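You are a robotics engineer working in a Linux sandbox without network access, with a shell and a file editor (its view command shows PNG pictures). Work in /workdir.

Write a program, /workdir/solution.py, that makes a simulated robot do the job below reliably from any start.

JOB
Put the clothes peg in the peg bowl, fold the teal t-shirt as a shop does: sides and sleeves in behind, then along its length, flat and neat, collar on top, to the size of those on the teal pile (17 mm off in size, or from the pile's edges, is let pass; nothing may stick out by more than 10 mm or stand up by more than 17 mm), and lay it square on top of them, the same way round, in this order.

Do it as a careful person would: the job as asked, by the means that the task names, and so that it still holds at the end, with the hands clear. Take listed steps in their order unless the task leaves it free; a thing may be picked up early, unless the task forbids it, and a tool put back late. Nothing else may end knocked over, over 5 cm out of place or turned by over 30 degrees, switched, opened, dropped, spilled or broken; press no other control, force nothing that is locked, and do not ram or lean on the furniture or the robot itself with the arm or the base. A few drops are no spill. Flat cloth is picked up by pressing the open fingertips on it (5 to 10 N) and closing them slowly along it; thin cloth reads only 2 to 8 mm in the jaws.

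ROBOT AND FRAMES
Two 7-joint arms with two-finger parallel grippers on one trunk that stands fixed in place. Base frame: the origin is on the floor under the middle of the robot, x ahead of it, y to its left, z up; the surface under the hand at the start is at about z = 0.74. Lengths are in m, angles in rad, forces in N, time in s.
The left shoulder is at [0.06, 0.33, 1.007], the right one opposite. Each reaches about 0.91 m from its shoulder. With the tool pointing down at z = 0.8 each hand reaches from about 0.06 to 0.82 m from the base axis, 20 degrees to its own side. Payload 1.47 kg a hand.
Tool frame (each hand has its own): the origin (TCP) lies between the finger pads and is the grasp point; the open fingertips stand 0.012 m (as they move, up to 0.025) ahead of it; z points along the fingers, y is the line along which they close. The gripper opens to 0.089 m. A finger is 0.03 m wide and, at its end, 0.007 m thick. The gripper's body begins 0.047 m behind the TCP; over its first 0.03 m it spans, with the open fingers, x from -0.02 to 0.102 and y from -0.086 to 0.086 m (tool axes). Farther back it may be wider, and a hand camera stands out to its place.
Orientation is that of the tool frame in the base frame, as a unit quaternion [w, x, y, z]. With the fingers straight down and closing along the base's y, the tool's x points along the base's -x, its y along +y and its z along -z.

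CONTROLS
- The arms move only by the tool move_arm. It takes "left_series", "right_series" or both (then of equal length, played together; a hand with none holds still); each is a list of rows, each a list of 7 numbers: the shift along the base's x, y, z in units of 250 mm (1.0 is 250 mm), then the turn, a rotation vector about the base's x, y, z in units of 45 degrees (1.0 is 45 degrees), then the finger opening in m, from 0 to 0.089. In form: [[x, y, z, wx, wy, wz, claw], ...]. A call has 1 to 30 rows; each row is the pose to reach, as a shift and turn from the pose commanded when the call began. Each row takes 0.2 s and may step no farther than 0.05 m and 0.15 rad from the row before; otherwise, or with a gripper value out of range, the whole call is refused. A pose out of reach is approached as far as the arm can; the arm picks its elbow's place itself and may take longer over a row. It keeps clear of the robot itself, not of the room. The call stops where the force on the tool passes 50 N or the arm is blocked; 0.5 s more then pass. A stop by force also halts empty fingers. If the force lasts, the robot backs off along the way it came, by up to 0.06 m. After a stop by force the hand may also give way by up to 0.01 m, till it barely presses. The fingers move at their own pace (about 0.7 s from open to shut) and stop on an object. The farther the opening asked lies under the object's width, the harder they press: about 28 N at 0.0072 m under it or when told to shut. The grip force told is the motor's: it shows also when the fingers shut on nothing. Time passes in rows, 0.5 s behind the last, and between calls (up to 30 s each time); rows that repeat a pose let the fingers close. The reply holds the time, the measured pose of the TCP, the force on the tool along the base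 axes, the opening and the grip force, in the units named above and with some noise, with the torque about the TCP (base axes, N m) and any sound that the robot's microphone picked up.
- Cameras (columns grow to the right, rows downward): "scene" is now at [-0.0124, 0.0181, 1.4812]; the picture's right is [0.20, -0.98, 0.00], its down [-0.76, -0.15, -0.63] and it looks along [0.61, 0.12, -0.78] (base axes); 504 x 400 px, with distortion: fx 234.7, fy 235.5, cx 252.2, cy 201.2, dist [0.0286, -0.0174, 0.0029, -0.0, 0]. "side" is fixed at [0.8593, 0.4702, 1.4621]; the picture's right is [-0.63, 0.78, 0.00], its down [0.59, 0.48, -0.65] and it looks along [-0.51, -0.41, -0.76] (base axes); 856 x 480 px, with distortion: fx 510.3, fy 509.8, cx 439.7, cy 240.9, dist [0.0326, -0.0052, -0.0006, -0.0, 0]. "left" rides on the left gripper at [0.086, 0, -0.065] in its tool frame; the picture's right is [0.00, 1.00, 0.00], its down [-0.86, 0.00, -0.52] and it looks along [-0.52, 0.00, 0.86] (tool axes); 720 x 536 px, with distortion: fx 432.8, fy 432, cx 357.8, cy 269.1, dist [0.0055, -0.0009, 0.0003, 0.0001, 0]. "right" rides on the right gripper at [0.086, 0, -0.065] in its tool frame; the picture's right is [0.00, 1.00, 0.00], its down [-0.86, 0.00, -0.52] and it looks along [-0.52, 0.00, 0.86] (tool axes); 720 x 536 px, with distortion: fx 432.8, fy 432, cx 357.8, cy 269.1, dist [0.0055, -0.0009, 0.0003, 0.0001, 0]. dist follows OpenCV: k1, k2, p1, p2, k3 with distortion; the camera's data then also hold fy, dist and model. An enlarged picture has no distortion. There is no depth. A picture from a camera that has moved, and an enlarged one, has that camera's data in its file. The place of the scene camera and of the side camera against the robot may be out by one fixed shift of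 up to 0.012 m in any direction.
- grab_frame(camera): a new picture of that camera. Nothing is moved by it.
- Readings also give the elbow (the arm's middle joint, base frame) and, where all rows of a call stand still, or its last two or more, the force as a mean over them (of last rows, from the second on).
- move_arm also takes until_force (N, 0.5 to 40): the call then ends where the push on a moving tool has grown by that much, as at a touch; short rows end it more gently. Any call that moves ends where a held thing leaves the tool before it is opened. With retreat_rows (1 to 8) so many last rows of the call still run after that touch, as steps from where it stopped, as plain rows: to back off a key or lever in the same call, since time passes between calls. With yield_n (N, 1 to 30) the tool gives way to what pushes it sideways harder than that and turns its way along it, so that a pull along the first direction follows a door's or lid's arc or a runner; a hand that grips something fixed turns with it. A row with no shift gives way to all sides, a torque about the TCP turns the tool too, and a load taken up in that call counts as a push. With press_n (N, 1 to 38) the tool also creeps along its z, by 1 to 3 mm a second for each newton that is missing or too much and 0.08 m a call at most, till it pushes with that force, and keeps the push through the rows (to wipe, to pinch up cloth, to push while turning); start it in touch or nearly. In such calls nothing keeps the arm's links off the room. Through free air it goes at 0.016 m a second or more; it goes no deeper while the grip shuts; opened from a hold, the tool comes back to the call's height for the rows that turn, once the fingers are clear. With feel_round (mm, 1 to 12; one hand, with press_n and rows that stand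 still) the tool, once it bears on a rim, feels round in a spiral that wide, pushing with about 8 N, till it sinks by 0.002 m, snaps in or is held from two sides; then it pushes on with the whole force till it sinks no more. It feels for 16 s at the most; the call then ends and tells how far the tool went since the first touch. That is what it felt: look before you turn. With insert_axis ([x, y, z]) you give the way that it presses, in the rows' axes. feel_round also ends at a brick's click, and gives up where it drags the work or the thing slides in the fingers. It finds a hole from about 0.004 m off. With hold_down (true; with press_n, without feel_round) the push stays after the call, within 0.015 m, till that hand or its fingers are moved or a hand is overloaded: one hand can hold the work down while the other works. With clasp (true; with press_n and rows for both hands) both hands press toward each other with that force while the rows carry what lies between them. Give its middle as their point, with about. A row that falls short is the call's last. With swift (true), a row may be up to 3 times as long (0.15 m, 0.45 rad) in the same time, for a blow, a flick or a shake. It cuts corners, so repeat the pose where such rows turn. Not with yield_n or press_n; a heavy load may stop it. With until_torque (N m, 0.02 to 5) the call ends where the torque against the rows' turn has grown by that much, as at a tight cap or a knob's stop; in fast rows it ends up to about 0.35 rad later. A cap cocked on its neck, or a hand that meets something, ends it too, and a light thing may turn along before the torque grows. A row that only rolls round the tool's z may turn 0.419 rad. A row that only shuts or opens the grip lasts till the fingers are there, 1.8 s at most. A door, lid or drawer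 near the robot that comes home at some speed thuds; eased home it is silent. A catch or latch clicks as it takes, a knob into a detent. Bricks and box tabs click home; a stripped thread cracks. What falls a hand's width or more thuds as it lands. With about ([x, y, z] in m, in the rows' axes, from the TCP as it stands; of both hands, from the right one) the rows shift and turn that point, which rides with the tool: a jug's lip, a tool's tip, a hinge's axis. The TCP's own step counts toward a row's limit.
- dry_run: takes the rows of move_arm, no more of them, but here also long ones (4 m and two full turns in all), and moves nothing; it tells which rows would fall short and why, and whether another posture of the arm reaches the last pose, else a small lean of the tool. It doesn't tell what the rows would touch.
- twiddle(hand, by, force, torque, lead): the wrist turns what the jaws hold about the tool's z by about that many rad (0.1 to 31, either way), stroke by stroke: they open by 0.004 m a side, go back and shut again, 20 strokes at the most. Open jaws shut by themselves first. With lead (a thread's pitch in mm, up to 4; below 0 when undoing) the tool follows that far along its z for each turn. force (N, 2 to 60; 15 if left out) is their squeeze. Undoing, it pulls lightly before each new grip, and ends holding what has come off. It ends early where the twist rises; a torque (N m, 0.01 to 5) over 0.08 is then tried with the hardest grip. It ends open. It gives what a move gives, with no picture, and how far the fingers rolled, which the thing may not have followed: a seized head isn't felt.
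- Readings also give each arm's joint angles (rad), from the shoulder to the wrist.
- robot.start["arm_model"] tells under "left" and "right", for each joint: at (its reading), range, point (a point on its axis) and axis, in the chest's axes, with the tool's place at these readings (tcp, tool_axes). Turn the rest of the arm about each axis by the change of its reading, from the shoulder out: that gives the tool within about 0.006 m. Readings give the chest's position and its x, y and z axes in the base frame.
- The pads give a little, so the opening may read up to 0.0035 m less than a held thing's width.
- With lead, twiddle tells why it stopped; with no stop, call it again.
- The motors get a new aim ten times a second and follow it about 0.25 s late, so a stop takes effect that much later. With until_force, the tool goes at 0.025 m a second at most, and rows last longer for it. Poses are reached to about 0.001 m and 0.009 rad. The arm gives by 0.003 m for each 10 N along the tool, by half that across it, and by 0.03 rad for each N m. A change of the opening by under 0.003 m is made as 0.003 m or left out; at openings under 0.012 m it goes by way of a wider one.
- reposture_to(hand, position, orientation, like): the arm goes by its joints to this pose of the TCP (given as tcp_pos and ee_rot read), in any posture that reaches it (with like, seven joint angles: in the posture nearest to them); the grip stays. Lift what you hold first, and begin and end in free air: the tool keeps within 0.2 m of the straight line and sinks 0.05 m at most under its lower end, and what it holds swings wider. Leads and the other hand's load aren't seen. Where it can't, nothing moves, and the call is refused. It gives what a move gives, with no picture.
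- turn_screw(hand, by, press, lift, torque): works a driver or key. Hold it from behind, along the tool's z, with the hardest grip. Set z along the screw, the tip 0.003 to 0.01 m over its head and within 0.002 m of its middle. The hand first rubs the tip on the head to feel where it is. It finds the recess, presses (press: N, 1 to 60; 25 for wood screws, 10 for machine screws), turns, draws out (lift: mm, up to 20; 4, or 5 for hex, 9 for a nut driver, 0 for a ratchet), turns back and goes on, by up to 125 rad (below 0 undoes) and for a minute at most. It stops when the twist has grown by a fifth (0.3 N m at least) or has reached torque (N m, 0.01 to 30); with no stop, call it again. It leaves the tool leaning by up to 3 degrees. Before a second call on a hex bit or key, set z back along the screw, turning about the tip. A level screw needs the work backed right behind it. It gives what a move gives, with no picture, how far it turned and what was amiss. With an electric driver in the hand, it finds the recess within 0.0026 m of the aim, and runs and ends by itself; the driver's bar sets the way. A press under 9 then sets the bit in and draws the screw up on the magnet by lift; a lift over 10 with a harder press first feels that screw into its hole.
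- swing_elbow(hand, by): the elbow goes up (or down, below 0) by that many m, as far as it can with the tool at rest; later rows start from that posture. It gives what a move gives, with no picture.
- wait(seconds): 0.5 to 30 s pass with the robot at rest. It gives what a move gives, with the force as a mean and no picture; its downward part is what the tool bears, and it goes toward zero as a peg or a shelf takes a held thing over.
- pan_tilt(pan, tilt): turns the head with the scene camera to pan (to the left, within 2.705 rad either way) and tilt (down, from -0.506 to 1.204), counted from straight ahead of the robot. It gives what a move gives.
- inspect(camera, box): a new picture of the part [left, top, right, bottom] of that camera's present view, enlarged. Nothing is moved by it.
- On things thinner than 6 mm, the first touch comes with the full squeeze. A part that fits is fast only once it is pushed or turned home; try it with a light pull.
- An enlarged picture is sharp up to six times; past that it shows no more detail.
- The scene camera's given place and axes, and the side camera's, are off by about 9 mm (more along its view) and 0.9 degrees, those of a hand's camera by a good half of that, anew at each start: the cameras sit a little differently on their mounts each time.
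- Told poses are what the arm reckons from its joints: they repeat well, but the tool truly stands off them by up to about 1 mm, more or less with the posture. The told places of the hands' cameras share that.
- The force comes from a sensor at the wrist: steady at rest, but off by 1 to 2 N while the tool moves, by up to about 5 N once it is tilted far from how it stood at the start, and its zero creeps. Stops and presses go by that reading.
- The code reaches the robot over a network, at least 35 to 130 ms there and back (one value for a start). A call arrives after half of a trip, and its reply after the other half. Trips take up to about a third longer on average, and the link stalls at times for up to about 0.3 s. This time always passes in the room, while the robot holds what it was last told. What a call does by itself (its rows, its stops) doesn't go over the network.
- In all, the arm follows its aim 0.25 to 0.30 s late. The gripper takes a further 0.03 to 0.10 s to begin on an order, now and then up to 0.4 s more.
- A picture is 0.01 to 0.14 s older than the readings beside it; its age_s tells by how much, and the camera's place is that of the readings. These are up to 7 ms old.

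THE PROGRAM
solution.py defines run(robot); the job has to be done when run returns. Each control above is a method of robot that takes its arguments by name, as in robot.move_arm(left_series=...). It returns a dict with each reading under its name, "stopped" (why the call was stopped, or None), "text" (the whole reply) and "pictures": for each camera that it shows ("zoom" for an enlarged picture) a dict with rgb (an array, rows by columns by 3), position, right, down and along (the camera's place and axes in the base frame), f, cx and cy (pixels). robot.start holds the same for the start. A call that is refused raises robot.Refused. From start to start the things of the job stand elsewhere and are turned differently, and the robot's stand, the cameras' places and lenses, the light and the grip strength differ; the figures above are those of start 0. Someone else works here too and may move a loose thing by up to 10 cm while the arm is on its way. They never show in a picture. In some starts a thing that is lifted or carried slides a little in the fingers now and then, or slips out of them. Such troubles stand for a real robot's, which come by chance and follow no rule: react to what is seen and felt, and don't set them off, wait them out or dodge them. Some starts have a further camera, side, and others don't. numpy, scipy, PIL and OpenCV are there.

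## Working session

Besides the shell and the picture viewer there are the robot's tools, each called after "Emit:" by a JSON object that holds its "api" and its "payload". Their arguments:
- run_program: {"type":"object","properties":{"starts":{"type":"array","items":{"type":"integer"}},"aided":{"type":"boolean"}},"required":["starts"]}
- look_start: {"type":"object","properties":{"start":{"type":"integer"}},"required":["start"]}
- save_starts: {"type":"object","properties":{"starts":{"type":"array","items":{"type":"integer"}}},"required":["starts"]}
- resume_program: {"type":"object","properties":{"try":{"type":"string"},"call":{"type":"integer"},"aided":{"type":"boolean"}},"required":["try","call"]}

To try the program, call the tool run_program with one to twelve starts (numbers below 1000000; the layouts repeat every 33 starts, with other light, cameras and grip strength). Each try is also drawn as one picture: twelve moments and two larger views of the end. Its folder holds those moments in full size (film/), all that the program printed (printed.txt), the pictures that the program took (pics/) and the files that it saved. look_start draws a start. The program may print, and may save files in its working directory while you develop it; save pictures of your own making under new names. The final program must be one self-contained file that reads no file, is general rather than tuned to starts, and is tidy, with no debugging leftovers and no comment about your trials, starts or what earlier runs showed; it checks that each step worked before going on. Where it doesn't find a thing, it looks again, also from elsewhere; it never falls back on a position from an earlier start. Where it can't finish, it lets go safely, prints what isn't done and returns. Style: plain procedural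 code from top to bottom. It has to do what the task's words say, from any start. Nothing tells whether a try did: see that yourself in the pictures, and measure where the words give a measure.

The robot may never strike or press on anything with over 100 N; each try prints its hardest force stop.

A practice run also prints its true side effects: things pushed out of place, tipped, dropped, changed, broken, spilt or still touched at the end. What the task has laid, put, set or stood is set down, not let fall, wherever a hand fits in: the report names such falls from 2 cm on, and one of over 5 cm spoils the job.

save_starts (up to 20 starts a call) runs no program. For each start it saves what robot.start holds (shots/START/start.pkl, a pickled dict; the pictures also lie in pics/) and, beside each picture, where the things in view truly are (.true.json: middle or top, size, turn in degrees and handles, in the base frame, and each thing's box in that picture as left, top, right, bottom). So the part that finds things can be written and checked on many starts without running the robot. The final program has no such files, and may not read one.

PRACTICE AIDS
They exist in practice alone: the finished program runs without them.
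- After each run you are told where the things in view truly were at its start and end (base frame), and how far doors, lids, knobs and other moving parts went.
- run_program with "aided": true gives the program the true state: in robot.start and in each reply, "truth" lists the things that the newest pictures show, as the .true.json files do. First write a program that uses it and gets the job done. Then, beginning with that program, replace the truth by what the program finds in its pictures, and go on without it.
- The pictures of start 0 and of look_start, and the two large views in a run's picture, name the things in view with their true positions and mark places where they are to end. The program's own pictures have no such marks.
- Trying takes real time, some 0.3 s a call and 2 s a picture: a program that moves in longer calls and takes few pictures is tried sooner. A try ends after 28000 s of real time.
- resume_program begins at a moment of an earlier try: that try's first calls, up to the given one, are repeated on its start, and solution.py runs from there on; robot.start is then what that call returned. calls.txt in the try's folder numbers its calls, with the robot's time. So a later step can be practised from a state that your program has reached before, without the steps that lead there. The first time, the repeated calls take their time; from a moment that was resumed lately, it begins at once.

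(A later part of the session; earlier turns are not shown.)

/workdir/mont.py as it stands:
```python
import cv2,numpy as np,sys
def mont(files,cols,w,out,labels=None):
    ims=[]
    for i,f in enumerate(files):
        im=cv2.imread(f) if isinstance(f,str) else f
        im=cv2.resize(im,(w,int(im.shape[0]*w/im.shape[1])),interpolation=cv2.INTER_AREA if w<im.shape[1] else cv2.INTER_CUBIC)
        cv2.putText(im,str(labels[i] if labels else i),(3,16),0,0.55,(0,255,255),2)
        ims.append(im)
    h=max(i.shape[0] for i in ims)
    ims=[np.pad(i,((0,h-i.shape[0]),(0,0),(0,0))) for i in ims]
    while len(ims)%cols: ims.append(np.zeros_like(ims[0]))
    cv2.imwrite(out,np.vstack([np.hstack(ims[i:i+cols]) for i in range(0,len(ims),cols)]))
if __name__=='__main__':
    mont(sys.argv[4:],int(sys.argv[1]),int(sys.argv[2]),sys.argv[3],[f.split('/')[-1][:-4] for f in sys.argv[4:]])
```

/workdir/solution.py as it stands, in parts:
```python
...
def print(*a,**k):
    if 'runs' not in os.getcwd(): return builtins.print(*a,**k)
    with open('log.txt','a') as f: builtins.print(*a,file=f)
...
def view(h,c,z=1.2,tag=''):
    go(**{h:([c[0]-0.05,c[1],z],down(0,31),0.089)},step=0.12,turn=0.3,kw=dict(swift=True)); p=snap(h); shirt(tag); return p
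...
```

```bash
cd /workdir; mkdir -p src; cat > src/a_base.py <<'E'
"""Put the clothes peg in its bowl, fold the teal t-shirt and lay it on the pile.

Lengths are in metres, angles in degrees. A heading is a direction on the table, counted from +x toward +y.
"""
from types import SimpleNamespace

import cv2
import numpy as np
from scipy import ndimage
from scipy.optimize import least_squares
from scipy.spatial import cKDTree
from scipy.spatial.transform import Rotation

HANDS = ("left", "right")
SIDE = {"left": 1, "right": -1}
SHOULDER = {hand: np.array([0.06, 0.33 * SIDE[hand], 1.007]) for hand in HANDS}
WRIST_NEAR, WRIST_FAR = 0.235, 0.628        # usable distance from shoulder to wrist
CAMERA_AT = np.array([0.086, 0.0, -0.065])  # hand camera in the tool frame
CAMERA_PITCH = 31.2
TIP = 0.024                                 # fingertips ahead of the TCP, jaws near shut
OPEN = 0.089
TABLE_Z = 0.74
UP = np.array([0.0, 0.0, 1.0])

ME = SimpleNamespace(robot=None, now=None, claw=None, mount=None)


# ---------------------------------------------------------------- geometry

def toward(heading):
    return np.array([np.cos(np.radians(heading)), np.sin(np.radians(heading))])


def heading_of(vector):
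    return float(np.degrees(np.arctan2(vector[1], vector[0])))


def wrap(angle, period=360):
    return (angle + period / 2) % period - period / 2


def length(vector):
    return np.linalg.norm(vector, axis=-1)


def at(xy, height):
    """The point that high above the table."""
    return np.array([xy[0], xy[1], TABLE_Z + height])


def to_world(frame, points):
    """Frames are (x, y, heading); their own axes run along the heading and to its left."""
    axes = np.array([toward(frame[2]), toward(frame[2] + 90)])
    return np.asarray(points) @ axes + frame[:2]


def to_frame(frame, points):
    axes = np.array([toward(frame[2]), toward(frame[2] + 90)])
    return (np.asarray(points)[..., :2] - frame[:2]) @ axes.T


def spin(angle):
    return Rotation.from_euler("z", angle, degrees=True)


def swing(heading, angle):
    """The turn that swings hanging fingertips toward a heading."""
    return Rotation.from_rotvec(np.radians(angle) * np.append(toward(heading - 90), 0))


def down(yaw, pitch=0.0):
    """Fingers down, closing across yaw, with the camera on that side and the tips swung toward it."""
    return swing(yaw, pitch) * spin(yaw) * Rotation.from_euler("x", 180, degrees=True)


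# ---------------------------------------------------------------- arms

def other(hand):
    return HANDS[hand == "left"]


def bearing(hand, point):
    return heading_of(np.asarray(point)[:2] - SHOULDER[hand][:2])


def distance(hand, point):
    return length(np.asarray(point)[..., :2] - SHOULDER[hand][:2])


def wrist_span(hand, tip, turn):
    axis = turn.apply(UP)
    arm = tip - (0.247 + TIP) * axis - SHOULDER[hand]
    along = arm @ axis
    return np.hypot(along, length(arm - along * axis) - 0.076)


def leaned(hand, tip, turn, most=85):
    """The tool's turn, leaned along the arm as little as brings the fingertips within reach."""
    heading = bearing(hand, tip)
    for angle in np.arange(0, most + 1, 2):
        tried = swing(heading, angle) * turn
        if wrist_span(hand, tip, tried) <= WRIST_FAR:
            break
    return tried


def easy_yaw(hand, point, yaw):
    """Of the two yaws with the same closing line, the one with the camera away from the shoulder."""
    heading = bearing(hand, point)
    return heading + wrap(yaw - heading, 180)


def command(name, **arguments):
    reply = getattr(ME.robot, name)(**arguments)
    if "left_tcp_pos" in reply:
        ME.now = reply
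    return reply


def turn_of(hand):
    w, x, y, z = ME.now[hand + "_ee_rot"]
    return Rotation.from_quat([x, y, z, w])


def tip_of(hand):
    return np.array(ME.now[hand + "_tcp_pos"]) + TIP * turn_of(hand).apply(UP)


def force_on(hand):
    return np.array(ME.now[hand + "_contact_force"])


def jaws(hand):
    return ME.now[hand + "_grip_width"]


def pose(tip=None, turn=None, claw=None):
    """A way point of the fingertips; what is left out stays as it was."""
    return tip, turn, claw


def rows_for(ways, step, turn_step):
    """Cut each hand's way points into equally many rows of (TCP, turn, opening)."""
    last = {hand: (tip_of(hand), turn_of(hand), ME.claw[hand]) for hand in ways}
    rows = {hand: [] for hand in ways}
    for index in range(max(map(len, ways.values()))):
        goal, count = {}, 1
        for hand, way in ways.items():
            given = way[min(index, len(way) - 1)]
            goal[hand] = [old if new is None else new for old, new in zip(last[hand], given)]
            angle = (goal[hand][1] * last[hand][1].inv()).magnitude()
            shift = length(goal[hand][0] - last[hand][0]) + TIP * angle
            count = max(count, int(np.ceil(shift / step)), int(np.ceil(angle / turn_step)))
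        for hand in ways:
            (tip0, turn0, _), (tip1, turn1, claw) = last[hand], goal[hand]
            rotation = (turn1 * turn0.inv()).as_rotvec()
            for part in np.arange(1, count + 1) / count:
                turn = Rotation.from_rotvec(rotation * part) * turn0
                rows[hand].append((tip0 + (tip1 - tip0) * part - TIP * turn.apply(UP), turn, claw))
        last = goal
    return rows


def move(ways, step=0.042, **options):
    """Run the fingertips of one or both hands through way points. True if they all arrive."""
    rows = rows_for(ways, step, 0.38 if options.get("swift") else 0.135)
    for first in range(0, len(next(iter(rows.values()))), 30):
        series = {}
        for hand in ways:
            origin, back = np.array(ME.now[hand + "_tcp_pos"]), turn_of(hand).inv()
            part = rows[hand][first:first + 30]
            series[hand + "_series"] = [
                [*map(float, (tcp - origin) / 0.25), *map(float, (turn * back).as_rotvec() / (np.pi / 4)), float(claw)]
                for tcp, turn, claw in part]
            ME.claw[hand] = part[-1][2]
        reply = command("move_arm", **series, **options)
        if reply["stopped"] or "out of reach" in reply["text"]:
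            return False
    return True


def travel(hand, tip, turn):
    """Go through free air to a pose, arriving with the elbow up and all joints far from their ends."""
    sign, heading = -SIDE[hand], bearing(hand, tip)
    roll = wrap(heading - heading_of((swing(heading, -lean_of(turn, heading)) * turn).apply([1, 0, 0])))
    like = [sign * np.radians(heading), 0.0, 0.0, 1.4, 0.0, 1.4, sign * np.radians(roll)]
    x, y, z, w = map(float, turn.as_quat())
    try:
        reply = command("reposture_to", hand=hand, position=[*map(float, tip - TIP * turn.apply(UP))],
                        orientation=[w, x, y, z], like=[*map(float, like)])
        if not reply["stopped"]:
            return True
    except ME.robot.Refused:
        pass
    return move({hand: [pose(tip, turn)]})


def lean_of(turn, heading):
    axis = turn.apply(UP)
    return np.degrees(np.arctan2(axis[:2] @ toward(heading), -axis[2]))


def park(hand):
    """Stand a hand beside the robot, out of the way and out of the head's view."""
    travel(hand, at([0.22, 0.62 * SIDE[hand]], 0.27), down(45 * SIDE[hand]))


# ---------------------------------------------------------------- pictures

def picture(camera):
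    """A new picture, with a hand camera's place corrected for how it sits on its mount."""
    return remounted(ME.robot.grab_frame(camera=camera)["pictures"][camera], ME.mount.get(camera, np.zeros(6)))


def remounted(told, error):
    axes = np.array([told["right"], told["down"], told["along"]])
    lens = np.array([[told["f"], 0, told["cx"]], [0, told.get("fy", told["f"]), told["cy"]], [0, 0, 1]])
    return SimpleNamespace(rgb=told["rgb"], lens=lens, dist=np.array(told.get("dist", np.zeros(5)), float), told=told,
                           place=np.array(told["position"]) + error[:3] @ axes,
                           axes=Rotation.from_rotvec(error[3:]).as_matrix().T @ axes)


def project(view, points):
    local = (np.asarray(points) - view.place) @ view.axes.T
    depth = np.maximum(local[..., 2], 1e-3)
    x, y = np.clip(local[..., 0] / depth, -1.6, 1.6), np.clip(local[..., 1] / depth, -1.6, 1.6)
    k1, k2, p1, p2, k3 = view.dist
    r2 = x * x + y * y
    gain = 1 + r2 * (k1 + r2 * (k2 + r2 * k3))
    bent = np.stack([x * gain + 2 * p1 * x * y + p2 * (r2 + 2 * x * x),
                     y * gain + 2 * p2 * x * y + p1 * (r2 + 2 * y * y)], -1)
    return bent * np.diag(view.lens)[:2] + view.lens[:2, 2]


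def rays(view, pixels):
    flat = cv2.undistortPoints(np.asarray(pixels, float).reshape(-1, 1, 2), view.lens, view.dist).reshape(-1, 2)
    return np.column_stack([flat, np.ones(len(flat))]) @ view.axes


def on_level(view, pixels, height):
    """Where pixels lie on a level that high above the table."""
    ray = rays(view, pixels)
    return (view.place + ray * (TABLE_Z + height - view.place[2]) / ray[:, 2:])[:, :2]


def look(hand, spot, yaw=None, height=0.48):
    """A picture from above a spot, the hand camera looking straight down if the arm reaches that."""
    yaw = bearing(hand, spot) if yaw is None else yaw
    heading = bearing(hand, spot)
    for slant in range(0, 50, 4):
        turn = swing(heading, slant) * down(yaw, CAMERA_PITCH)
        camera = at(spot, 0) - height * swing(heading, slant).apply(-UP)
        tip = camera + turn.apply(TIP * UP - CAMERA_AT)
        if wrist_span(hand, tip, turn) <= WRIST_FAR:
            break
    travel(hand, tip, turn)
    if ME.claw[hand] < OPEN:
        move({hand: [pose(claw=OPEN)]})
    return picture(hand)


def begin(robot):
    ME.robot, ME.now, ME.mount = robot, robot.start, {}
    ME.claw = {hand: jaws(hand) for hand in HANDS}
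E
cat > dev/dbg.py <<'E'


# ---- DEV
import os, re, builtins, time, pickle
RUN = int(re.findall(r'runs/(\d+)_', os.getcwd())[0]) if 'runs/' in os.getcwd() else 0
START = int(re.findall(r'start(\d+)', os.getcwd())[0]) if 'start' in os.getcwd() else 0
T0 = time.time(); TR = {}
def log(*a):
    if 'runs' not in os.getcwd(): return builtins.print(*a)
    with open('log.txt', 'a') as f: builtins.print(*[np.round(x, 3).tolist() if isinstance(x, np.ndarray) else (round(x, 4) if isinstance(x, float) else x) for x in a], file=f)
def say(tag='', hs=HANDS):
    r = ME.now
    ex = [l[:170] for l in r['text'].split('\n') if not l.startswith(('time', 'left_', 'right_', 'chest', 'head', 'taken')) and 'joints allow' not in l]
    log(f"[{time.time()-T0:.0f}s sim {r['time']:.1f}] {tag}", ' | '.join(f"{h[0]} {np.round(tip_of(h),3).tolist()} F{np.round(force_on(h),1).tolist()} w{jaws(h)}" for h in hs), ex or '')
def picture(camera):
    r = ME.robot.grab_frame(camera=camera)
    for t in r.get('truth') or []: TR[t['name'] + ('' if t['name'] != 'folded teal t-shirt' or t['centre'][2] > 0.76 else ' low')] = t
    return remounted(r['pictures'][camera], ME.mount.get(camera, np.zeros(6)))
def tshirt(tag=''):
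    t = TR.get('teal t-shirt')
    if t: log('   T', tag, {k: v for k, v in t.items() if k not in ('name', 'box')})
    return t
_command = command
def command(name, **a):
    try: r = _command(name, **a)
    except ME.robot.Refused as e:
        log('REFUSED', name, str(e)[:300]); raise
    if name in ('move_arm', 'reposture_to') and ('out of reach' in r['text'] or (r['stopped'] and 'until_force' not in a)): say('!! ' + name)
    return r
E
cat > dev/x1.py <<'E'
def run(robot):
    begin(robot)
    for h in HANDS: park(h); say('park',[h])
    picture('scene')
    heap=np.array(TR['teal t-shirt']['centre'][:2]); pile=np.array(TR['folded teal t-shirt']['centre'][:2]); bowl=np.array(TR['peg bowl']['centre'][:2])
    for h in HANDS:
        spot=(pile+heap)/2-[0.07,0] if h=='left' else (pile+bowl)/2
        b=bearing(h,spot)
        for dy,hh in ((-75,0.42),(0,0.5),(75,0.42)):
            look(h,spot,b+dy,hh); say('look',[h]); log(ME.now[h+'_joint angles'])
        if h=='left': look(h,TR['clothes peg']['centre'][:2],None,0.3)
        park(h)
    pickle.dump(TR,open('truth.pkl','wb'))
E
cat > dev/b.sh <<'E'
#!/bin/bash
# b.sh exp.py : src/*.py + dbg + experiment -> solution.py
cd /workdir; cat src/*.py dev/dbg.py "$@" > solution.py; python3 -m py_compile solution.py
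E
chmod +x dev/b.sh; dev/b.sh dev/x1.py
```

```text
(no output)
```

Emit:
{"api": "run_program", "payload": {"starts": [0,1,2,3,4,5,6,7,8,9,10,11], "aided": true}}

```text
start 0: the program crashed; ended at 8 s after 3 calls; force stops 0; side effects: none; picture: runs/021_start0/film.png
truly, at the start (base frame, m): clothes peg middle [0.443, 0.144, 0.746], turned 89.0 degrees; peg bowl middle [0.478, -0.068, 0.763], turned 86.0 degrees; teal t-shirt middle [0.709, 0.25, 0.766], its own corners (two of the hem, then the upper outer ends) [[0.725, 0.241, 0.741], [0.7, 0.303, 0.741], [0.684, 0.342, 0.745], [0.763, 0.167, 0.741]], the middle of its top edge [0.726, 0.364, 0.741], 24% lying open; folded teal t-shirt middle [0.713, -0.104, 0.771], turned -70.0 degrees; folded teal t-shirt middle [0.721, -0.095, 0.75], turned -72.0 degrees
truly, at the end (base frame, m): clothes peg middle [0.443, 0.144, 0.746], turned 89.0 degrees; peg bowl middle [0.478, -0.068, 0.763], turned 86.0 degrees; teal t-shirt middle [0.709, 0.25, 0.766], its own corners (two of the hem, then the upper outer ends) [[0.725, 0.241, 0.741], [0.7, 0.303, 0.741], [0.684, 0.342, 0.745], [0.763, 0.167, 0.741]], the middle of its top edge [0.726, 0.364, 0.741], 24% lying open
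Traceback (most recent call last):
  File "solution.py", line 298, in run
    heap=np.array(TR['teal t-shirt']['centre'][:2]); pile=np.array(TR['folded teal t-shirt']['centre'][:2]); bowl=np.array(TR['peg bowl']['centre'][:2])
                                                                   ~~^^^^^^^^^^^^^^^^^^^^^^^
KeyError: 'folded teal t-shirt'

start 1: the program crashed; ended at 7 s after 3 calls; force stops 0; side effects: none; picture: runs/021_start1/film.png
truly, at the start (base frame, m): clothes peg middle [0.424, -0.166, 0.746], turned -18.0 degrees; peg bowl middle [0.454, -0.592, 0.763], turned -89.0 degrees; teal t-shirt middle [0.648, -0.133, 0.766], its own corners (two of the hem, then the upper outer ends) [[0.666, -0.137, 0.741], [0.626, -0.084, 0.741], [0.6, -0.051, 0.745], [0.722, -0.198, 0.741]], the middle of its top edge [0.634, -0.019, 0.741], 24% lying open
truly, at the end (base frame, m): clothes peg middle [0.424, -0.166, 0.746], turned -18.0 degrees; peg bowl middle [0.454, -0.592, 0.763], turned -89.0 degrees; teal t-shirt middle [0.648, -0.133, 0.766], its own corners (two of the hem, then the upper outer ends) [[0.666, -0.137, 0.741], [0.626, -0.084, 0.741], [0.6, -0.051, 0.745], [0.722, -0.198, 0.741]], the middle of its top edge [0.634, -0.019, 0.741], 24% lying open
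Traceback (most recent call last):
  File "solution.py", line 298, in run
    heap=np.array(TR['teal t-shirt']['centre'][:2]); pile=np.array(TR['folded teal t-shirt']['centre'][:2]); bowl=np.array(TR['peg bowl']['centre'][:2])
                                                                   ~~^^^^^^^^^^^^^^^^^^^^^^^
KeyError: 'folded teal t-shirt'

start 2: the program crashed; ended at 7 s after 3 calls; force stops 0; side effects: none; picture: runs/021_start2/film.png
truly, at the start (base frame, m): clothes peg middle [0.372, 0.355, 0.746], turned 178.0 degrees; peg bowl middle [0.356, 0.196, 0.763], turned -95.0 degrees; teal t-shirt middle [0.51, 0.526, 0.766], its own corners (two of the hem, then the upper outer ends) [[0.528, 0.522, 0.741], [0.486, 0.574, 0.741], [0.459, 0.606, 0.745], [0.586, 0.464, 0.741]], the middle of its top edge [0.492, 0.64, 0.741], 24% lying open; folded teal t-shirt middle [0.568, 0.284, 0.771], turned -78.0 degrees; folded teal t-shirt middle [0.579, 0.296, 0.75], turned -81.0 degrees
truly, at the end (base frame, m): clothes peg middle [0.372, 0.355, 0.746], turned 178.0 degrees; peg bowl middle [0.356, 0.196, 0.763], turned -95.0 degrees; teal t-shirt middle [0.51, 0.526, 0.766], its own corners (two of the hem, then the upper outer ends) [[0.528, 0.522, 0.741], [0.486, 0.574, 0.741], [0.459, 0.606, 0.745], [0.586, 0.464, 0.741]], the middle of its top edge [0.492, 0.64, 0.741], 24% lying open; tool pack middle [0.41, -0.575, 0.752], turned -2.0 degrees
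Traceback (most recent call last):
  File "solution.py", line 298, in run
    heap=np.array(TR['teal t-shirt']['centre'][:2]); pile=np.array(TR['folded teal t-shirt']['centre'][:2]); bowl=np.array(TR['peg bowl']['centre'][:2])
                                                                   ~~^^^^^^^^^^^^^^^^^^^^^^^
KeyError: 'folded teal t-shirt'

start 3: the program crashed; ended at 8 s after 3 calls; force stops 0; side effects: none; picture: runs/021_start3/film.png
truly, at the start (base frame, m): clothes peg middle [0.325, 0.102, 0.746], turned 24.0 degrees; peg bowl middle [0.348, -0.108, 0.763], turned -179.0 degrees; teal t-shirt middle [0.579, 0.292, 0.766], its own corners (two of the hem, then the upper outer ends) [[0.598, 0.294, 0.741], [0.544, 0.332, 0.741], [0.509, 0.356, 0.745], [0.669, 0.252, 0.741]], the middle of its top edge [0.532, 0.397, 0.741], 24% lying open; folded teal t-shirt middle [0.565, 0.041, 0.771], turned -74.0 degrees; folded teal t-shirt middle [0.574, 0.053, 0.75], turned -77.0 degrees
truly, at the end (base frame, m): clothes peg middle [0.325, 0.102, 0.746], turned 24.0 degrees; peg bowl middle [0.348, -0.108, 0.763], turned -179.0 degrees; teal t-shirt middle [0.579, 0.292, 0.766], its own corners (two of the hem, then the upper outer ends) [[0.598, 0.294, 0.741], [0.544, 0.332, 0.741], [0.509, 0.356, 0.745], [0.669, 0.252, 0.741]], the middle of its top edge [0.532, 0.397, 0.741], 24% lying open; tool pack middle [0.41, -0.825, 0.752], turned -2.0 degrees
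Traceback (most recent call last):
  File "solution.py", line 298, in run
    heap=np.array(TR['teal t-shirt']['centre'][:2]); pile=np.array(TR['folded teal t-shirt']['centre'][:2]); bowl=np.array(TR['peg bowl']['centre'][:2])
                                                                   ~~^^^^^^^^^^^^^^^^^^^^^^^
KeyError: 'folded teal t-shirt'

start 4: the program crashed; ended at 8 s after 3 calls; force stops 0; side effects: none; picture: runs/021_start4/film.png
truly, at the start (base frame, m): clothes peg middle [0.471, 0.173, 0.746], turned -159.0 degrees; peg bowl middle [0.399, -0.182, 0.763], turned -86.0 degrees; teal t-shirt middle [0.593, 0.288, 0.766], its own corners (two of the hem, then the upper outer ends) [[0.611, 0.282, 0.741], [0.574, 0.338, 0.741], [0.551, 0.373, 0.745], [0.662, 0.217, 0.741]], the middle of its top edge [0.587, 0.402, 0.741], 24% lying open; folded teal t-shirt middle [0.628, -0.036, 0.771], turned -83.0 degrees; folded teal t-shirt middle [0.64, -0.027, 0.75], turned -86.0 degrees
truly, at the end (base frame, m): clothes peg middle [0.471, 0.173, 0.746], turned -159.0 degrees; peg bowl middle [0.399, -0.182, 0.763], turned -86.0 degrees; teal t-shirt middle [0.593, 0.288, 0.766], its own corners (two of the hem, then the upper outer ends) [[0.611, 0.282, 0.741], [0.574, 0.338, 0.741], [0.551, 0.373, 0.745], [0.662, 0.217, 0.741]], the middle of its top edge [0.587, 0.402, 0.741], 24% lying open
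Traceback (most recent call last):
  File "solution.py", line 298, in run
    heap=np.array(TR['teal t-shirt']['centre'][:2]); pile=np.array(TR['folded teal t-shirt']['centre'][:2]); bowl=np.array(TR['peg bowl']['centre'][:2])
                                                                   ~~^^^^^^^^^^^^^^^^^^^^^^^
KeyError: 'folded teal t-shirt'

start 5: the program crashed; ended at 8 s after 3 calls; force stops 0; side effects: none; picture: runs/021_start5/film.png
truly, at the start (base frame, m): clothes peg middle [0.521, 0.153, 0.746], turned 12.0 degrees; peg bowl middle [0.429, -0.04, 0.763], turned -130.0 degrees; teal t-shirt middle [0.593, 0.381, 0.766], its own corners (two of the hem, then the upper outer ends) [[0.608, 0.37, 0.741], [0.59, 0.434, 0.741], [0.578, 0.475, 0.745], [0.639, 0.293, 0.741]], the middle of its top edge [0.621, 0.492, 0.741], 24% lying open
truly, at the end (base frame, m): clothes peg middle [0.521, 0.153, 0.746], turned 12.0 degrees; peg bowl middle [0.429, -0.04, 0.763], turned -130.0 degrees; teal t-shirt middle [0.593, 0.381, 0.766], its own corners (two of the hem, then the upper outer ends) [[0.608, 0.37, 0.741], [0.59, 0.434, 0.741], [0.578, 0.475, 0.745], [0.639, 0.293, 0.741]], the middle of its top edge [0.621, 0.492, 0.741], 24% lying open
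Traceback (most recent call last):
  File "solution.py", line 298, in run
    heap=np.array(TR['teal t-shirt']['centre'][:2]); pile=np.array(TR['folded teal t-shirt']['centre'][:2]); bowl=np.array(TR['peg bowl']['centre'][:2])
                                                                   ~~^^^^^^^^^^^^^^^^^^^^^^^
KeyError: 'folded teal t-shirt'

start 6: the program crashed; ended at 8 s after 3 calls; force stops 0; side effects: none; picture: runs/021_start6/film.png
truly, at the start (base frame, m): clothes peg middle [0.509, -0.151, 0.746], turned -84.0 degrees; peg bowl middle [0.49, -0.287, 0.763], turned 14.0 degrees; teal t-shirt middle [0.699, 0.12, 0.766], its own corners (two of the hem, then the upper outer ends) [[0.717, 0.112, 0.741], [0.685, 0.171, 0.741], [0.665, 0.208, 0.745], [0.762, 0.044, 0.741]], the middle of its top edge [0.704, 0.235, 0.741], 24% lying open
truly, at the end (base frame, m): clothes peg middle [0.509, -0.151, 0.746], turned -84.0 degrees; peg bowl middle [0.49, -0.287, 0.763], turned 14.0 degrees; teal t-shirt middle [0.699, 0.12, 0.766], its own corners (two of the hem, then the upper outer ends) [[0.717, 0.112, 0.741], [0.685, 0.171, 0.741], [0.665, 0.208, 0.745], [0.762, 0.044, 0.741]], the middle of its top edge [0.704, 0.235, 0.741], 24% lying open
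Traceback (most recent call last):
  File "solution.py", line 298, in run
    heap=np.array(TR['teal t-shirt']['centre'][:2]); pile=np.array(TR['folded teal t-shirt']['centre'][:2]); bowl=np.array(TR['peg bowl']['centre'][:2])
                                                                   ~~^^^^^^^^^^^^^^^^^^^^^^^
KeyError: 'folded teal t-shirt'

start 7: the program crashed; ended at 8 s after 3 calls; force stops 0; side effects: none; picture: runs/021_start7/film.png
truly, at the start (base frame, m): clothes peg middle [0.388, 0.111, 0.746], turned 165.0 degrees; peg bowl middle [0.377, -0.06, 0.763], turned -128.0 degrees; teal t-shirt middle [0.618, 0.4, 0.766], its own corners (two of the hem, then the upper outer ends) [[0.636, 0.395, 0.741], [0.599, 0.45, 0.741], [0.575, 0.485, 0.745], [0.688, 0.33, 0.741]], the middle of its top edge [0.612, 0.515, 0.741], 24% lying open; folded teal t-shirt middle [0.705, 0.047, 0.771], turned -116.0 degrees; folded teal t-shirt middle [0.713, 0.051, 0.75], turned -118.0 degrees
truly, at the end (base frame, m): clothes peg middle [0.388, 0.111, 0.746], turned 165.0 degrees; peg bowl middle [0.377, -0.06, 0.763], turned -128.0 degrees; teal t-shirt middle [0.618, 0.4, 0.766], its own corners (two of the hem, then the upper outer ends) [[0.636, 0.395, 0.741], [0.599, 0.45, 0.741], [0.575, 0.485, 0.745], [0.688, 0.33, 0.741]], the middle of its top edge [0.612, 0.515, 0.741], 24% lying open; tool pack middle [0.46, -0.775, 0.752], turned -2.0 degrees; wrapped clay block middle [0.395, -0.91, 0.759], turned -86.0 degrees
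Traceback (most recent call last):
  File "solution.py", line 298, in run
    heap=np.array(TR['teal t-shirt']['centre'][:2]); pile=np.array(TR['folded teal t-shirt']['centre'][:2]); bowl=np.array(TR['peg bowl']['centre'][:2])
                                                                   ~~^^^^^^^^^^^^^^^^^^^^^^^
KeyError: 'folded teal t-shirt'

start 8: the program crashed; ended at 8 s after 3 calls; force stops 0; side effects: none; picture: runs/021_start8/film.png
truly, at the start (base frame, m): clothes peg middle [0.472, 0.344, 0.746], turned 70.0 degrees; peg bowl middle [0.43, -0.084, 0.763], turned -25.0 degrees; teal t-shirt middle [0.674, 0.333, 0.766], its own corners (two of the hem, then the upper outer ends) [[0.692, 0.327, 0.741], [0.655, 0.382, 0.741], [0.631, 0.417, 0.745], [0.744, 0.263, 0.741]], the middle of its top edge [0.667, 0.447, 0.741], 24% lying open
truly, at the end (base frame, m): clothes peg middle [0.472, 0.344, 0.746], turned 70.0 degrees; peg bowl middle [0.43, -0.084, 0.763], turned -25.0 degrees; teal t-shirt middle [0.674, 0.333, 0.766], its own corners (two of the hem, then the upper outer ends) [[0.692, 0.327, 0.741], [0.655, 0.382, 0.741], [0.631, 0.417, 0.745], [0.744, 0.263, 0.741]], the middle of its top edge [0.667, 0.447, 0.741], 24% lying open
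Traceback (most recent call last):
  File "solution.py", line 298, in run
    heap=np.array(TR['teal t-shirt']['centre'][:2]); pile=np.array(TR['folded teal t-shirt']['centre'][:2]); bowl=np.array(TR['peg bowl']['centre'][:2])
                                                                   ~~^^^^^^^^^^^^^^^^^^^^^^^
KeyError: 'folded teal t-shirt'

start 9: the program crashed; ended at 8 s after 3 calls; force stops 0; side effects: none; picture: runs/021_start9/film.png
truly, at the start (base frame, m): clothes peg middle [0.412, 0.228, 0.746], turned 85.0 degrees; peg bowl middle [0.382, -0.043, 0.763], turned 11.0 degrees; teal t-shirt middle [0.612, 0.377, 0.766], its own corners (two of the hem, then the upper outer ends) [[0.631, 0.373, 0.741], [0.589, 0.425, 0.741], [0.562, 0.458, 0.745], [0.688, 0.314, 0.741]], the middle of its top edge [0.596, 0.491, 0.741], 24% lying open; folded teal t-shirt middle [0.671, 0.067, 0.771], turned -77.0 degrees; folded teal t-shirt middle [0.681, 0.08, 0.75], turned -79.0 degrees
truly, at the end (base frame, m): clothes peg middle [0.412, 0.228, 0.746], turned 85.0 degrees; peg bowl middle [0.382, -0.043, 0.763], turned 11.0 degrees; teal t-shirt middle [0.612, 0.377, 0.766], its own corners (two of the hem, then the upper outer ends) [[0.631, 0.373, 0.741], [0.589, 0.425, 0.741], [0.562, 0.458, 0.745], [0.688, 0.314, 0.741]], the middle of its top edge [0.596, 0.491, 0.741], 24% lying open; tool pack middle [0.46, -0.825, 0.752], turned -2.0 degrees
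Traceback (most recent call last):
  File "solution.py", line 298, in run
    heap=np.array(TR['teal t-shirt']['centre'][:2]); pile=np.array(TR['folded teal t-shirt']['centre'][:2]); bowl=np.array(TR['peg bowl']['centre'][:2])
                                                                   ~~^^^^^^^^^^^^^^^^^^^^^^^
KeyError: 'folded teal t-shirt'

start 10: the program crashed; ended at 8 s after 3 calls; force stops 0; side effects: none; picture: runs/021_start10/film.png
truly, at the start (base frame, m): clothes peg middle [0.441, 0.096, 0.746], turned 53.0 degrees; peg bowl middle [0.409, -0.155, 0.763], turned -12.0 degrees; teal t-shirt middle [0.669, 0.21, 0.766], its own corners (two of the hem, then the upper outer ends) [[0.684, 0.198, 0.741], [0.671, 0.263, 0.741], [0.662, 0.304, 0.745], [0.708, 0.119, 0.741]], the middle of its top edge [0.707, 0.318, 0.741], 24% lying open; folded teal t-shirt middle [0.662, -0.105, 0.771], turned -72.0 degrees; folded teal t-shirt middle [0.671, -0.095, 0.75], turned -74.0 degrees
truly, at the end (base frame, m): clothes peg middle [0.441, 0.096, 0.746], turned 53.0 degrees; peg bowl middle [0.409, -0.155, 0.763], turned -12.0 degrees; teal t-shirt middle [0.669, 0.21, 0.766], its own corners (two of the hem, then the upper outer ends) [[0.684, 0.198, 0.741], [0.671, 0.263, 0.741], [0.662, 0.304, 0.745], [0.708, 0.119, 0.741]], the middle of its top edge [0.707, 0.318, 0.741], 24% lying open
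Traceback (most recent call last):
  File "solution.py", line 298, in run
    heap=np.array(TR['teal t-shirt']['centre'][:2]); pile=np.array(TR['folded teal t-shirt']['centre'][:2]); bowl=np.array(TR['peg bowl']['centre'][:2])
                                                                   ~~^^^^^^^^^^^^^^^^^^^^^^^
KeyError: 'folded teal t-shirt'

start 11: the program crashed; ended at 8 s after 3 calls; force stops 0; side effects: none; picture: runs/021_start11/film.png
truly, at the start (base frame, m): clothes peg middle [0.269, 0.038, 0.746], turned 121.0 degrees; peg bowl middle [0.28, -0.187, 0.763], turned 32.0 degrees; teal t-shirt middle [0.513, 0.265, 0.766], its own corners (two of the hem, then the upper outer ends) [[0.53, 0.256, 0.741], [0.504, 0.318, 0.741], [0.487, 0.356, 0.745], [0.569, 0.183, 0.741]], the middle of its top edge [0.528, 0.379, 0.741], 24% lying open; folded teal t-shirt middle [0.626, -0.078, 0.771], turned -108.0 degrees; folded teal t-shirt middle [0.635, -0.076, 0.75], turned -111.0 degrees
truly, at the end (base frame, m): clothes peg middle [0.269, 0.038, 0.746], turned 121.0 degrees; peg bowl middle [0.28, -0.187, 0.763], turned 32.0 degrees; teal t-shirt middle [0.513, 0.265, 0.766], its own corners (two of the hem, then the upper outer ends) [[0.53, 0.256, 0.741], [0.504, 0.318, 0.741], [0.487, 0.356, 0.745], [0.569, 0.183, 0.741]], the middle of its top edge [0.528, 0.379, 0.741], 24% lying open
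Traceback (most recent call last):
  File "solution.py", line 298, in run
    heap=np.array(TR['teal t-shirt']['centre'][:2]); pile=np.array(TR['folded teal t-shirt']['centre'][:2]); bowl=np.array(TR['peg bowl']['centre'][:2])
                                                                   ~~^^^^^^^^^^^^^^^^^^^^^^^
KeyError: 'folded teal t-shirt'
```

```bash
cd /workdir; cut -c1-200 runs/021_start0/log.txt; grep -h -E '!!|REFUSED' runs/021*/log.txt | cut -c1-300 | head; ls runs/021_start0/pics
```

```text
[2s sim 3.9] park l [0.22, 0.62, 1.01] F[-0.1, 0.4, 0.3] w0.089 
[4s sim 7.7] park r [0.22, -0.619, 1.01] F[0.0, 0.6, 0.0] w0.089 
000_left.json
000_left.png
000_right.json
000_right.png
000_scene.json
000_scene.png
000_side.json
000_side.png
004_scene.json
004_scene.png
```

```bash
cd /workdir; python3 mont.py 4 440 v/a.png $(for s in 0 1 2 3 4 5 6 7 8 9 10 11; do echo runs/021_start$s/pics/004_scene.png; done)
```

```text
(no output)
```

View /workdir/v/a.png

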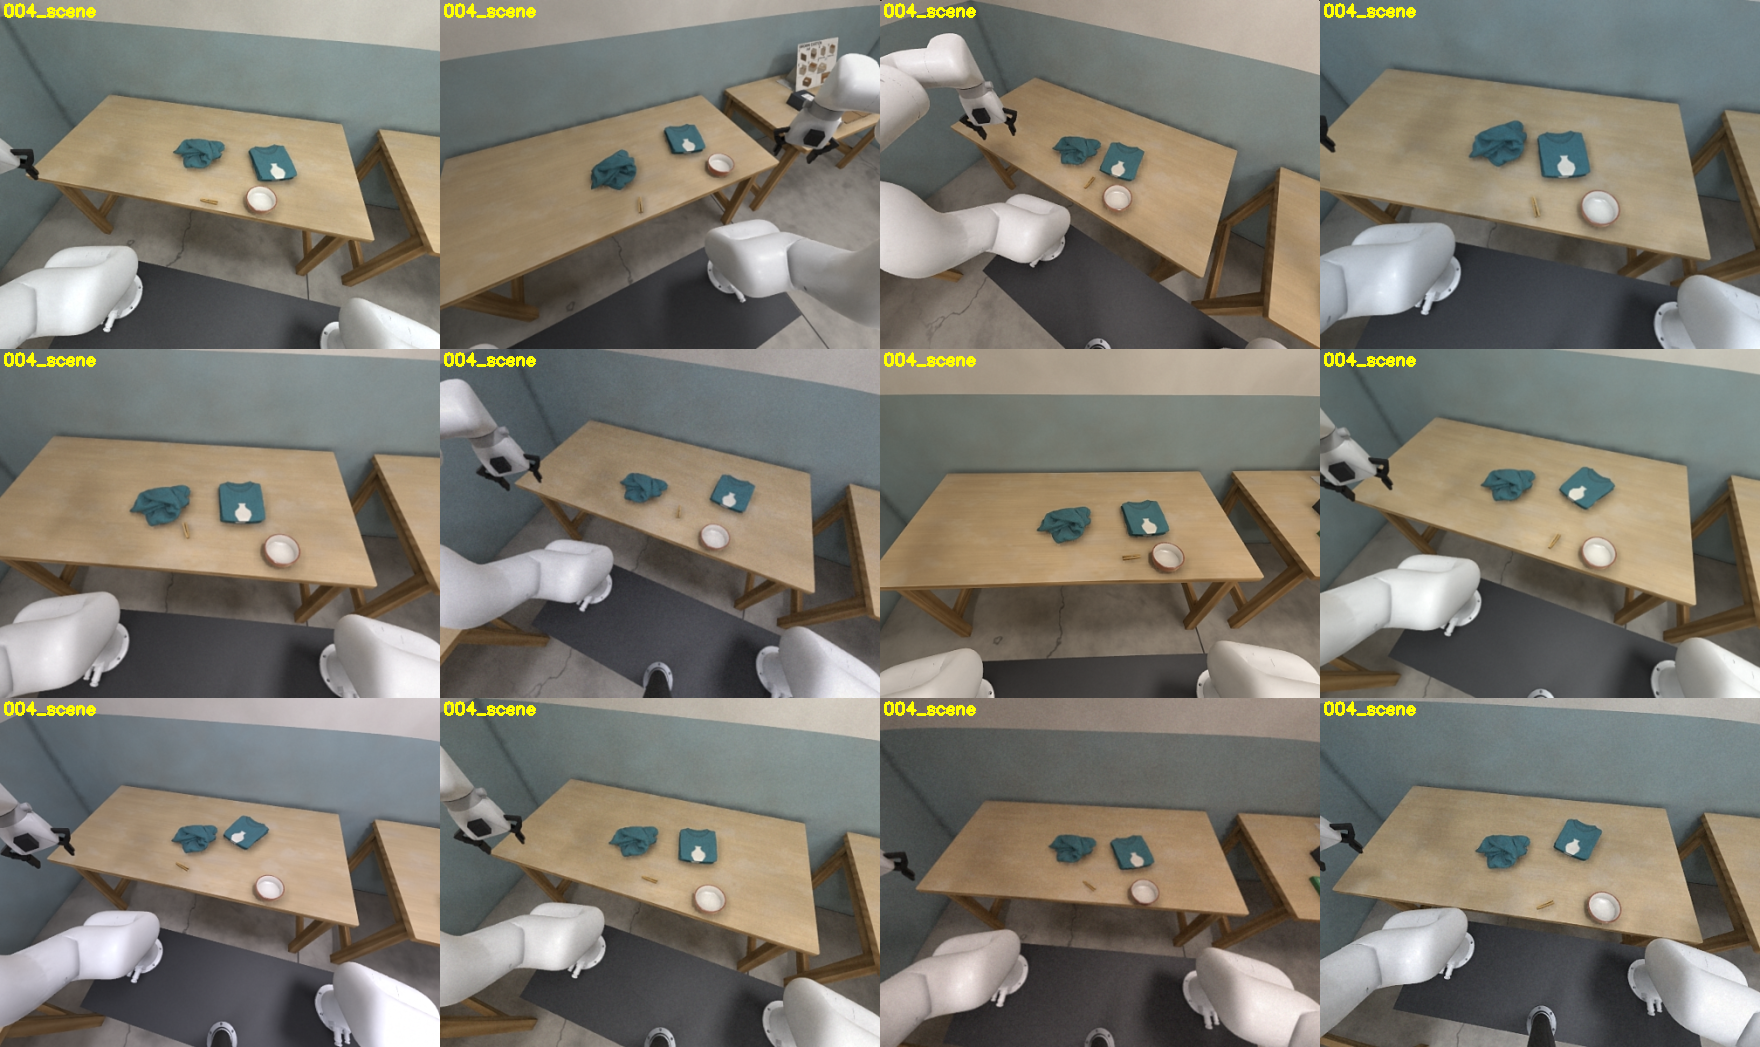

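```bash
cd /workdir; sed -i 's/0.62 \* SIDE\[hand\]\], 0.27/0.60 * SIDE[hand]], 0.27/' src/a_base.py; cat > src/b_see.py <<'E'


# ---------------------------------------------------------------- seeing

def tints(view):
    """Per pixel: how much greener, bluer and brighter than the table's wood it is, as logarithms."""
    logs = np.log(cv2.GaussianBlur(view.rgb.astype(np.float32), (0, 0), 0.7) + 6)
    tint = np.dstack([logs[..., 1] - logs[..., 0], logs[..., 2] - logs[..., 0], logs.mean(2)])
    warm = tint[(tint[..., 0] < -0.08) & (tint[..., 1] < -0.22) & (tint[..., 1] < tint[..., 0] - 0.1)]
    if len(warm) < 500:
        return tint - np.array([-0.21, -0.5, 5.0], np.float32)
    return tint - np.median(warm[warm[:, 2] >= np.percentile(warm[:, 2], 35)], axis=0)


def unhidden(view):
    """The pixels that a hand camera's own open fingers leave free, or all pixels of the head camera."""
    rows, columns = np.indices(view.rgb.shape[:2])
    if view.camera not in HANDS:
        return rows >= 0
    x, y = (columns - view.lens[0, 2]) / view.lens[0, 0], (rows - view.lens[1, 2]) / view.lens[1, 1]
    return (y < 0.17) | (np.abs(x) < 0.39) | (np.abs(x) > 0.68 + 0.6 * (y - 0.17))


def plan_view(view, middle, reach, cell, height=0.0):
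    """The picture as a square map round a spot: tints, and which cells show teal cloth, white, or anything."""
    steps = np.arange(-reach, reach, cell)
    points = np.stack(np.meshgrid(middle[0] + steps, middle[1] + steps, [TABLE_Z + height], indexing="ij"), -1)[:, :, 0]
    pixels = project(view, points).astype(np.float32)
    tint = cv2.remap(tints(view), pixels, None, cv2.INTER_LINEAR)
    seen = cv2.remap(unhidden(view).astype(np.float32), pixels, None, cv2.INTER_LINEAR) > 0.99
    green, blue, bright = np.moveaxis(tint, 2, 0)
    return SimpleNamespace(xy=points[..., :2], cell=cell, seen=seen, green=green, blue=blue, bright=bright,
                           teal=seen & (green > 0.47) & (blue > 0.6),
                           white=seen & (green > 0.05) & (green <= 0.47) & (blue > 0.25) & (bright > -0.05),
                           wood=seen & (np.abs(green) < 0.09) & (np.abs(blue) < 0.2) & (bright > -0.6))


def disc(radius):
    return cv2.getStructuringElement(cv2.MORPH_ELLIPSE, (2 * int(round(radius)) + 1,) * 2)


def opened(mask, radius):
    return cv2.morphologyEx(mask.astype(np.uint8), cv2.MORPH_OPEN, disc(radius)) > 0


def closed(mask, radius):
    return cv2.morphologyEx(mask.astype(np.uint8), cv2.MORPH_CLOSE, disc(radius)) > 0


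def grown(mask, radius):
    return cv2.dilate(mask.astype(np.uint8), disc(radius)) > 0


def blobs(mask, cell, least):
    """The connected parts of a mask with at least that area, largest first."""
    count, labels, stats, _ = cv2.connectedComponentsWithStats(mask.astype(np.uint8))
    order = sorted(range(1, count), key=lambda label: -stats[label, cv2.CC_STAT_AREA])
    return [labels == label for label in order if stats[label, cv2.CC_STAT_AREA] * cell ** 2 >= least]


def box(frame, size):
    return SimpleNamespace(frame=np.array(frame, float), size=np.array(size, float))


def outside(area, points):
    """How far points lie outside a box; below zero inside it."""
    over = np.abs(to_frame(area.frame, points)) - area.size / 2
    return length(np.maximum(over, 0)) + np.minimum(over.max(-1), 0)


def smallest_box(points, heading):
    """The least rectangle round points, with the one of its four headings that is nearest to the given one."""
    angle = cv2.minAreaRect(np.float32(points * 1000))[2]
    frame = np.array([0, 0, heading + wrap(angle - heading, 90)])
    local = to_frame(frame, points)
    return box([*to_world(frame, (local.max(0) + local.min(0)) / 2), frame[2]], np.ptp(local, axis=0))


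def find_table(chart):
    tops = blobs(opened(ndimage.binary_fill_holes(closed(chart.wood, 2)), 0.05 / chart.cell), chart.cell, 0.2)
    if not tops:
        return None
    table = smallest_box(chart.xy[tops[0]], 0)
    local = to_frame(table.frame, chart.xy[tops[0]])
    ends = []
    for axis in (0, 1):
        lanes = np.round(local[:, 1 - axis] / 0.02)
        ends.append(np.percentile([(-local[lanes == lane, axis].min(), local[lanes == lane, axis].max())
                                   for lane in np.unique(lanes)], 60, axis=0) * [-1, 1])
    return box([*to_world(table.frame, np.mean(ends, axis=1)), table.frame[2]], np.ptp(ends, axis=1))


def find_bowl(chart, table):
    """The middle of a round white patch inside a reddish rim."""
    pale = chart.seen & (chart.blue > 0.16) & (chart.green <= 0.4) & (chart.bright > -0.6)
    for blob in blobs(opened(pale & (outside(table, chart.xy) < 0.03), 0.012 / chart.cell), chart.cell, 0.004):
        blob = ndimage.binary_fill_holes(blob)
        middle, radius = cv2.minEnclosingCircle(np.float32(chart.xy[blob] * 1000))
        rim = grown(blob, 0.008 / chart.cell) & ~blob
        if 42 < radius < 75 and blob.sum() * chart.cell ** 2 > 0.7 * np.pi * (radius / 1000) ** 2 \
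                and np.median(chart.green[rim]) < 0.05:
            return chart.xy[blob].mean(0)
    return None


def find_print(chart, table):
    """The points of the largest white patch that is set in teal cloth."""
    for blob in blobs(opened(chart.white & (outside(table, chart.xy) < 0), 0.004 / chart.cell), chart.cell, 0.0015):
        around = grown(blob, 0.016 / chart.cell) & ~grown(blob, 0.008 / chart.cell)
        if chart.teal[around].mean() > 0.55 and blob.sum() * chart.cell ** 2 < 0.008:
            return chart.xy[blob]
    return None


def pegness(chart):
    """How much darker and yellower than the wood round it each cell is."""
    score = np.where(chart.seen, -chart.blue - 0.6 * chart.bright, 0).astype(np.float32)
    weight = chart.wood.astype(np.float32)
    sigma = 0.025 / chart.cell
    usual = cv2.GaussianBlur(score * weight, (0, 0), sigma) / (cv2.GaussianBlur(weight, (0, 0), sigma) + 1e-3)
    return score - usual


def find_peg(chart, table, bowl):
    """A slim dark bar of a peg's size on the bare table, as a box."""
    bare = (outside(table, chart.xy) < -0.006) & (length(chart.xy - bowl) > 0.066) & chart.seen
    bare &= ~grown(chart.green > 0.25, 0.004 / chart.cell)
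    score = np.where(bare, pegness(chart), 0)
    best, peg = 0, None
    for blob in blobs(closed(score > 0.16, 0.004 / chart.cell), chart.cell, 0.0003):
        points = chart.xy[blob]
        spread, axes = np.linalg.eigh(np.cov(points.T))
        wide, long = np.sqrt(12 * spread)
        worth = np.mean(score[blob] + np.maximum(-chart.blue[blob], 0)) * np.exp(
            -((long - 0.075) / 0.025) ** 2 - ((wide - 0.02) / 0.015) ** 2)
        if worth > max(best, 0.04):
            best, peg = worth, box([*points.mean(0), heading_of(axes[:, 1])], [long, wide])
    return peg
E
python3 - <<'E'
import re
s=open('/workdir/src/a_base.py').read()
s=s.replace('''    return remounted(ME.robot.grab_frame(camera=camera)["pictures"][camera], ME.mount.get(camera, np.zeros(6)))''','''    return remounted(camera, ME.robot.grab_frame(camera=camera)["pictures"][camera], ME.mount.get(camera, np.zeros(6)))''')
s=s.replace('def remounted(told, error):','def remounted(camera, told, error):')
s=s.replace('''    return SimpleNamespace(rgb=told["rgb"], lens=lens, dist=np.array(told.get("dist", np.zeros(5)), float), told=told,
''','''    return SimpleNamespace(camera=camera, told=told, rgb=told["rgb"], lens=lens,
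                           dist=np.array(told.get("dist", np.zeros(5)), float),
''')
open('/workdir/src/a_base.py','w').write(s)
s=open('/workdir/dev/dbg.py').read()
s=s.replace("remounted(r['pictures']","remounted(camera, r['pictures']")
open('/workdir/dev/dbg.py','w').write(s)
E
cat > off.py <<'E'
"""offline helpers: from off import *"""
import glob,json,sys,pickle,os
for _f in sorted(glob.glob('/workdir/src/*.py')): exec(compile(open(_f).read(),_f,'exec'))
from mont import mont
def load(f,err=None):
    p=json.load(open(f[:-4]+'.json')); p={k:(np.array(v) if isinstance(v,list) else v) for k,v in p.items()}
    p['rgb']=cv2.imread(f)[...,::-1].copy()
    return remounted(f[:-4].split('_')[-1],p,np.zeros(6) if err is None else np.array(err))
def rect(view,c,r,px=500,h=0.0,gain=1.3,grid=0.05):
    res=2*r/px; s=-np.arange(-r,r,res)[:px]
    X,Y=np.meshgrid(c[0]+s,c[1]+s,indexing='ij')
    uv=project(view,np.stack([X,Y,np.full_like(X,0.74+h)],-1)).astype(np.float32)
    im=cv2.remap(view.rgb[...,::-1].copy(),uv,None,cv2.INTER_CUBIC); im=(255*(im/255.)**(1/gain)).astype(np.uint8)
    f=lambda p:(int(round((c[1]+r-p[1])/res)),int(round((c[0]+r-p[0])/res)))
    if grid:
        for x in np.arange(np.ceil((c[0]-r)/grid)*grid,c[0]+r,grid):
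            cv2.putText(im,f'{x:.2f}',(0,f((x,0))[1]+4),0,0.35,(0,0,160),1)
            for y in np.arange(np.ceil((c[1]-r)/grid)*grid,c[1]+r,grid): cv2.circle(im,f((x,y)),1,(0,0,255),-1)
        for y in np.arange(np.ceil((c[1]-r)/grid)*grid,c[1]+r,grid): cv2.putText(im,f'{y:.2f}'.replace('0.','.'),(f((0,y))[0]-10,px-4),0,0.35,(0,0,160),1)
    return im,f
def poly(im,f,pts,col=(0,255,255),closed_=True): cv2.polylines(im,[np.array([f(p) for p in pts],np.int32)],closed_,col,1,cv2.LINE_AA)
def dbox(im,f,b,col=(0,255,255)): poly(im,f,to_world(b.frame,np.array([[1,1],[1,-1],[-1,-1],[-1,1]])*b.size/2),col)
def true_of(s):
    th={}
    for f in glob.glob(f'/workdir/shots/{s%33}/pics/*.true.json')+glob.glob(f'/workdir/shots/{s%33+33}/pics/*.true.json'):
        for t in json.load(open(f))['things']: th[t['name']+(' low' if t['name'].startswith('folded') and t['centre'][2]<0.76 else '')]=t
    return th
E
cat > t1.py <<'E'
from off import *
ims=[]
for s in range(12):
    v=load(f'runs/021_start{s}/pics/004_scene.png'); T=true_of(s)
    ch=plan_view(v,(0.7,0.2),1.2,0.004)
    tb=find_table(ch); 
    b=find_bowl(plan_view(v,(0.7,0.2),1.2,0.004,0.04),tb); pr=find_print(plan_view(v,(0.7,0.2),1.2,0.004,0.04),tb); pg=find_peg(ch,tb,b)
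    print(s,tb.frame.round(3),tb.size.round(3),'front',round(tb.frame[0]-tb.size[0]/2,3),'bowl',(b-T['peg bowl']['centre'][:2]).round(3),'print',pr.mean(0).round(3),'peg',pg and ((pg.frame[:2]-T['clothes peg']['centre'][:2]).round(3),round(wrap(pg.frame[2]-T['clothes peg']['yaw'],180)),pg.size.round(3)))
E
python3 t1.py
```

```text
0 [ 0.74   0.268 -0.716] [0.725 1.495] front 0.378 bowl [-0.017  0.014] print [ 0.614 -0.114] peg (array([-0.016,  0.01 ]), -2, array([0.074, 0.021]))
1 [ 0.692 -0.15  -1.953] [0.756 1.458] front 0.314 bowl [-0.013  0.01 ] print [ 0.609 -0.507] peg (array([-0.008,  0.009]), 1, array([0.072, 0.016]))
2 [ 0.636  0.564 -1.348] [0.752 1.55 ] front 0.26 bowl [0.006 0.003] print [0.499 0.271] peg (array([0.009, 0.006]), 1, array([0.081, 0.021]))
3 [0.627 0.316 0.939] [0.757 1.539] front 0.248 bowl [0.011 0.   ] print [0.5   0.026] peg (array([0.005, 0.007]), 2, array([0.08 , 0.016]))
4 [0.674 0.264 0.   ] [0.732 1.496] front 0.308 bowl [0.009 0.01 ] print [ 0.555 -0.032] peg (array([0.006, 0.009]), -4, array([0.075, 0.016]))
5 [0.73  0.318 0.   ] [0.74  1.508] front 0.36 bowl [0.015 0.012] print [ 0.669 -0.046] peg (array([0.008, 0.013]), 1, array([0.071, 0.016]))
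6 [ 0.772  0.107 -1.469] [0.764 1.525] front 0.39 bowl [ 0.006 -0.005] print [ 0.65  -0.247] peg (array([0.007, 0.   ]), 0, array([0.074, 0.025]))
7 [0.667 0.351 0.977] [0.736 1.493] front 0.299 bowl [0.009 0.006] print [0.639 0.09 ] peg (array([0.007, 0.004]), 1, array([0.078, 0.018]))
8 [0.748 0.294 0.   ] [0.752 1.516] front 0.372 bowl [ 0.026 -0.004] print [0.734 0.106] peg (array([0.025, 0.001]), 0, array([0.079, 0.022]))
9 [0.658 0.283 0.875] [0.721 1.462] front 0.298 bowl [0.006 0.003] print [0.592 0.052] peg (array([ 0.003, -0.002]), 2, array([0.073, 0.022]))
10 [0.726 0.164 0.352] [0.75  1.525] front 0.351 bowl [0.011 0.006] print [ 0.598 -0.118] peg (array([0.006, 0.009]), 0, array([0.075, 0.02 ]))
11 [0.557 0.197 0.623] [0.734 1.513] front 0.19 bowl [-0.008 -0.006] print [ 0.544 -0.054] peg (array([-0.012, -0.004]), 0, array([0.075, 0.019]))
```

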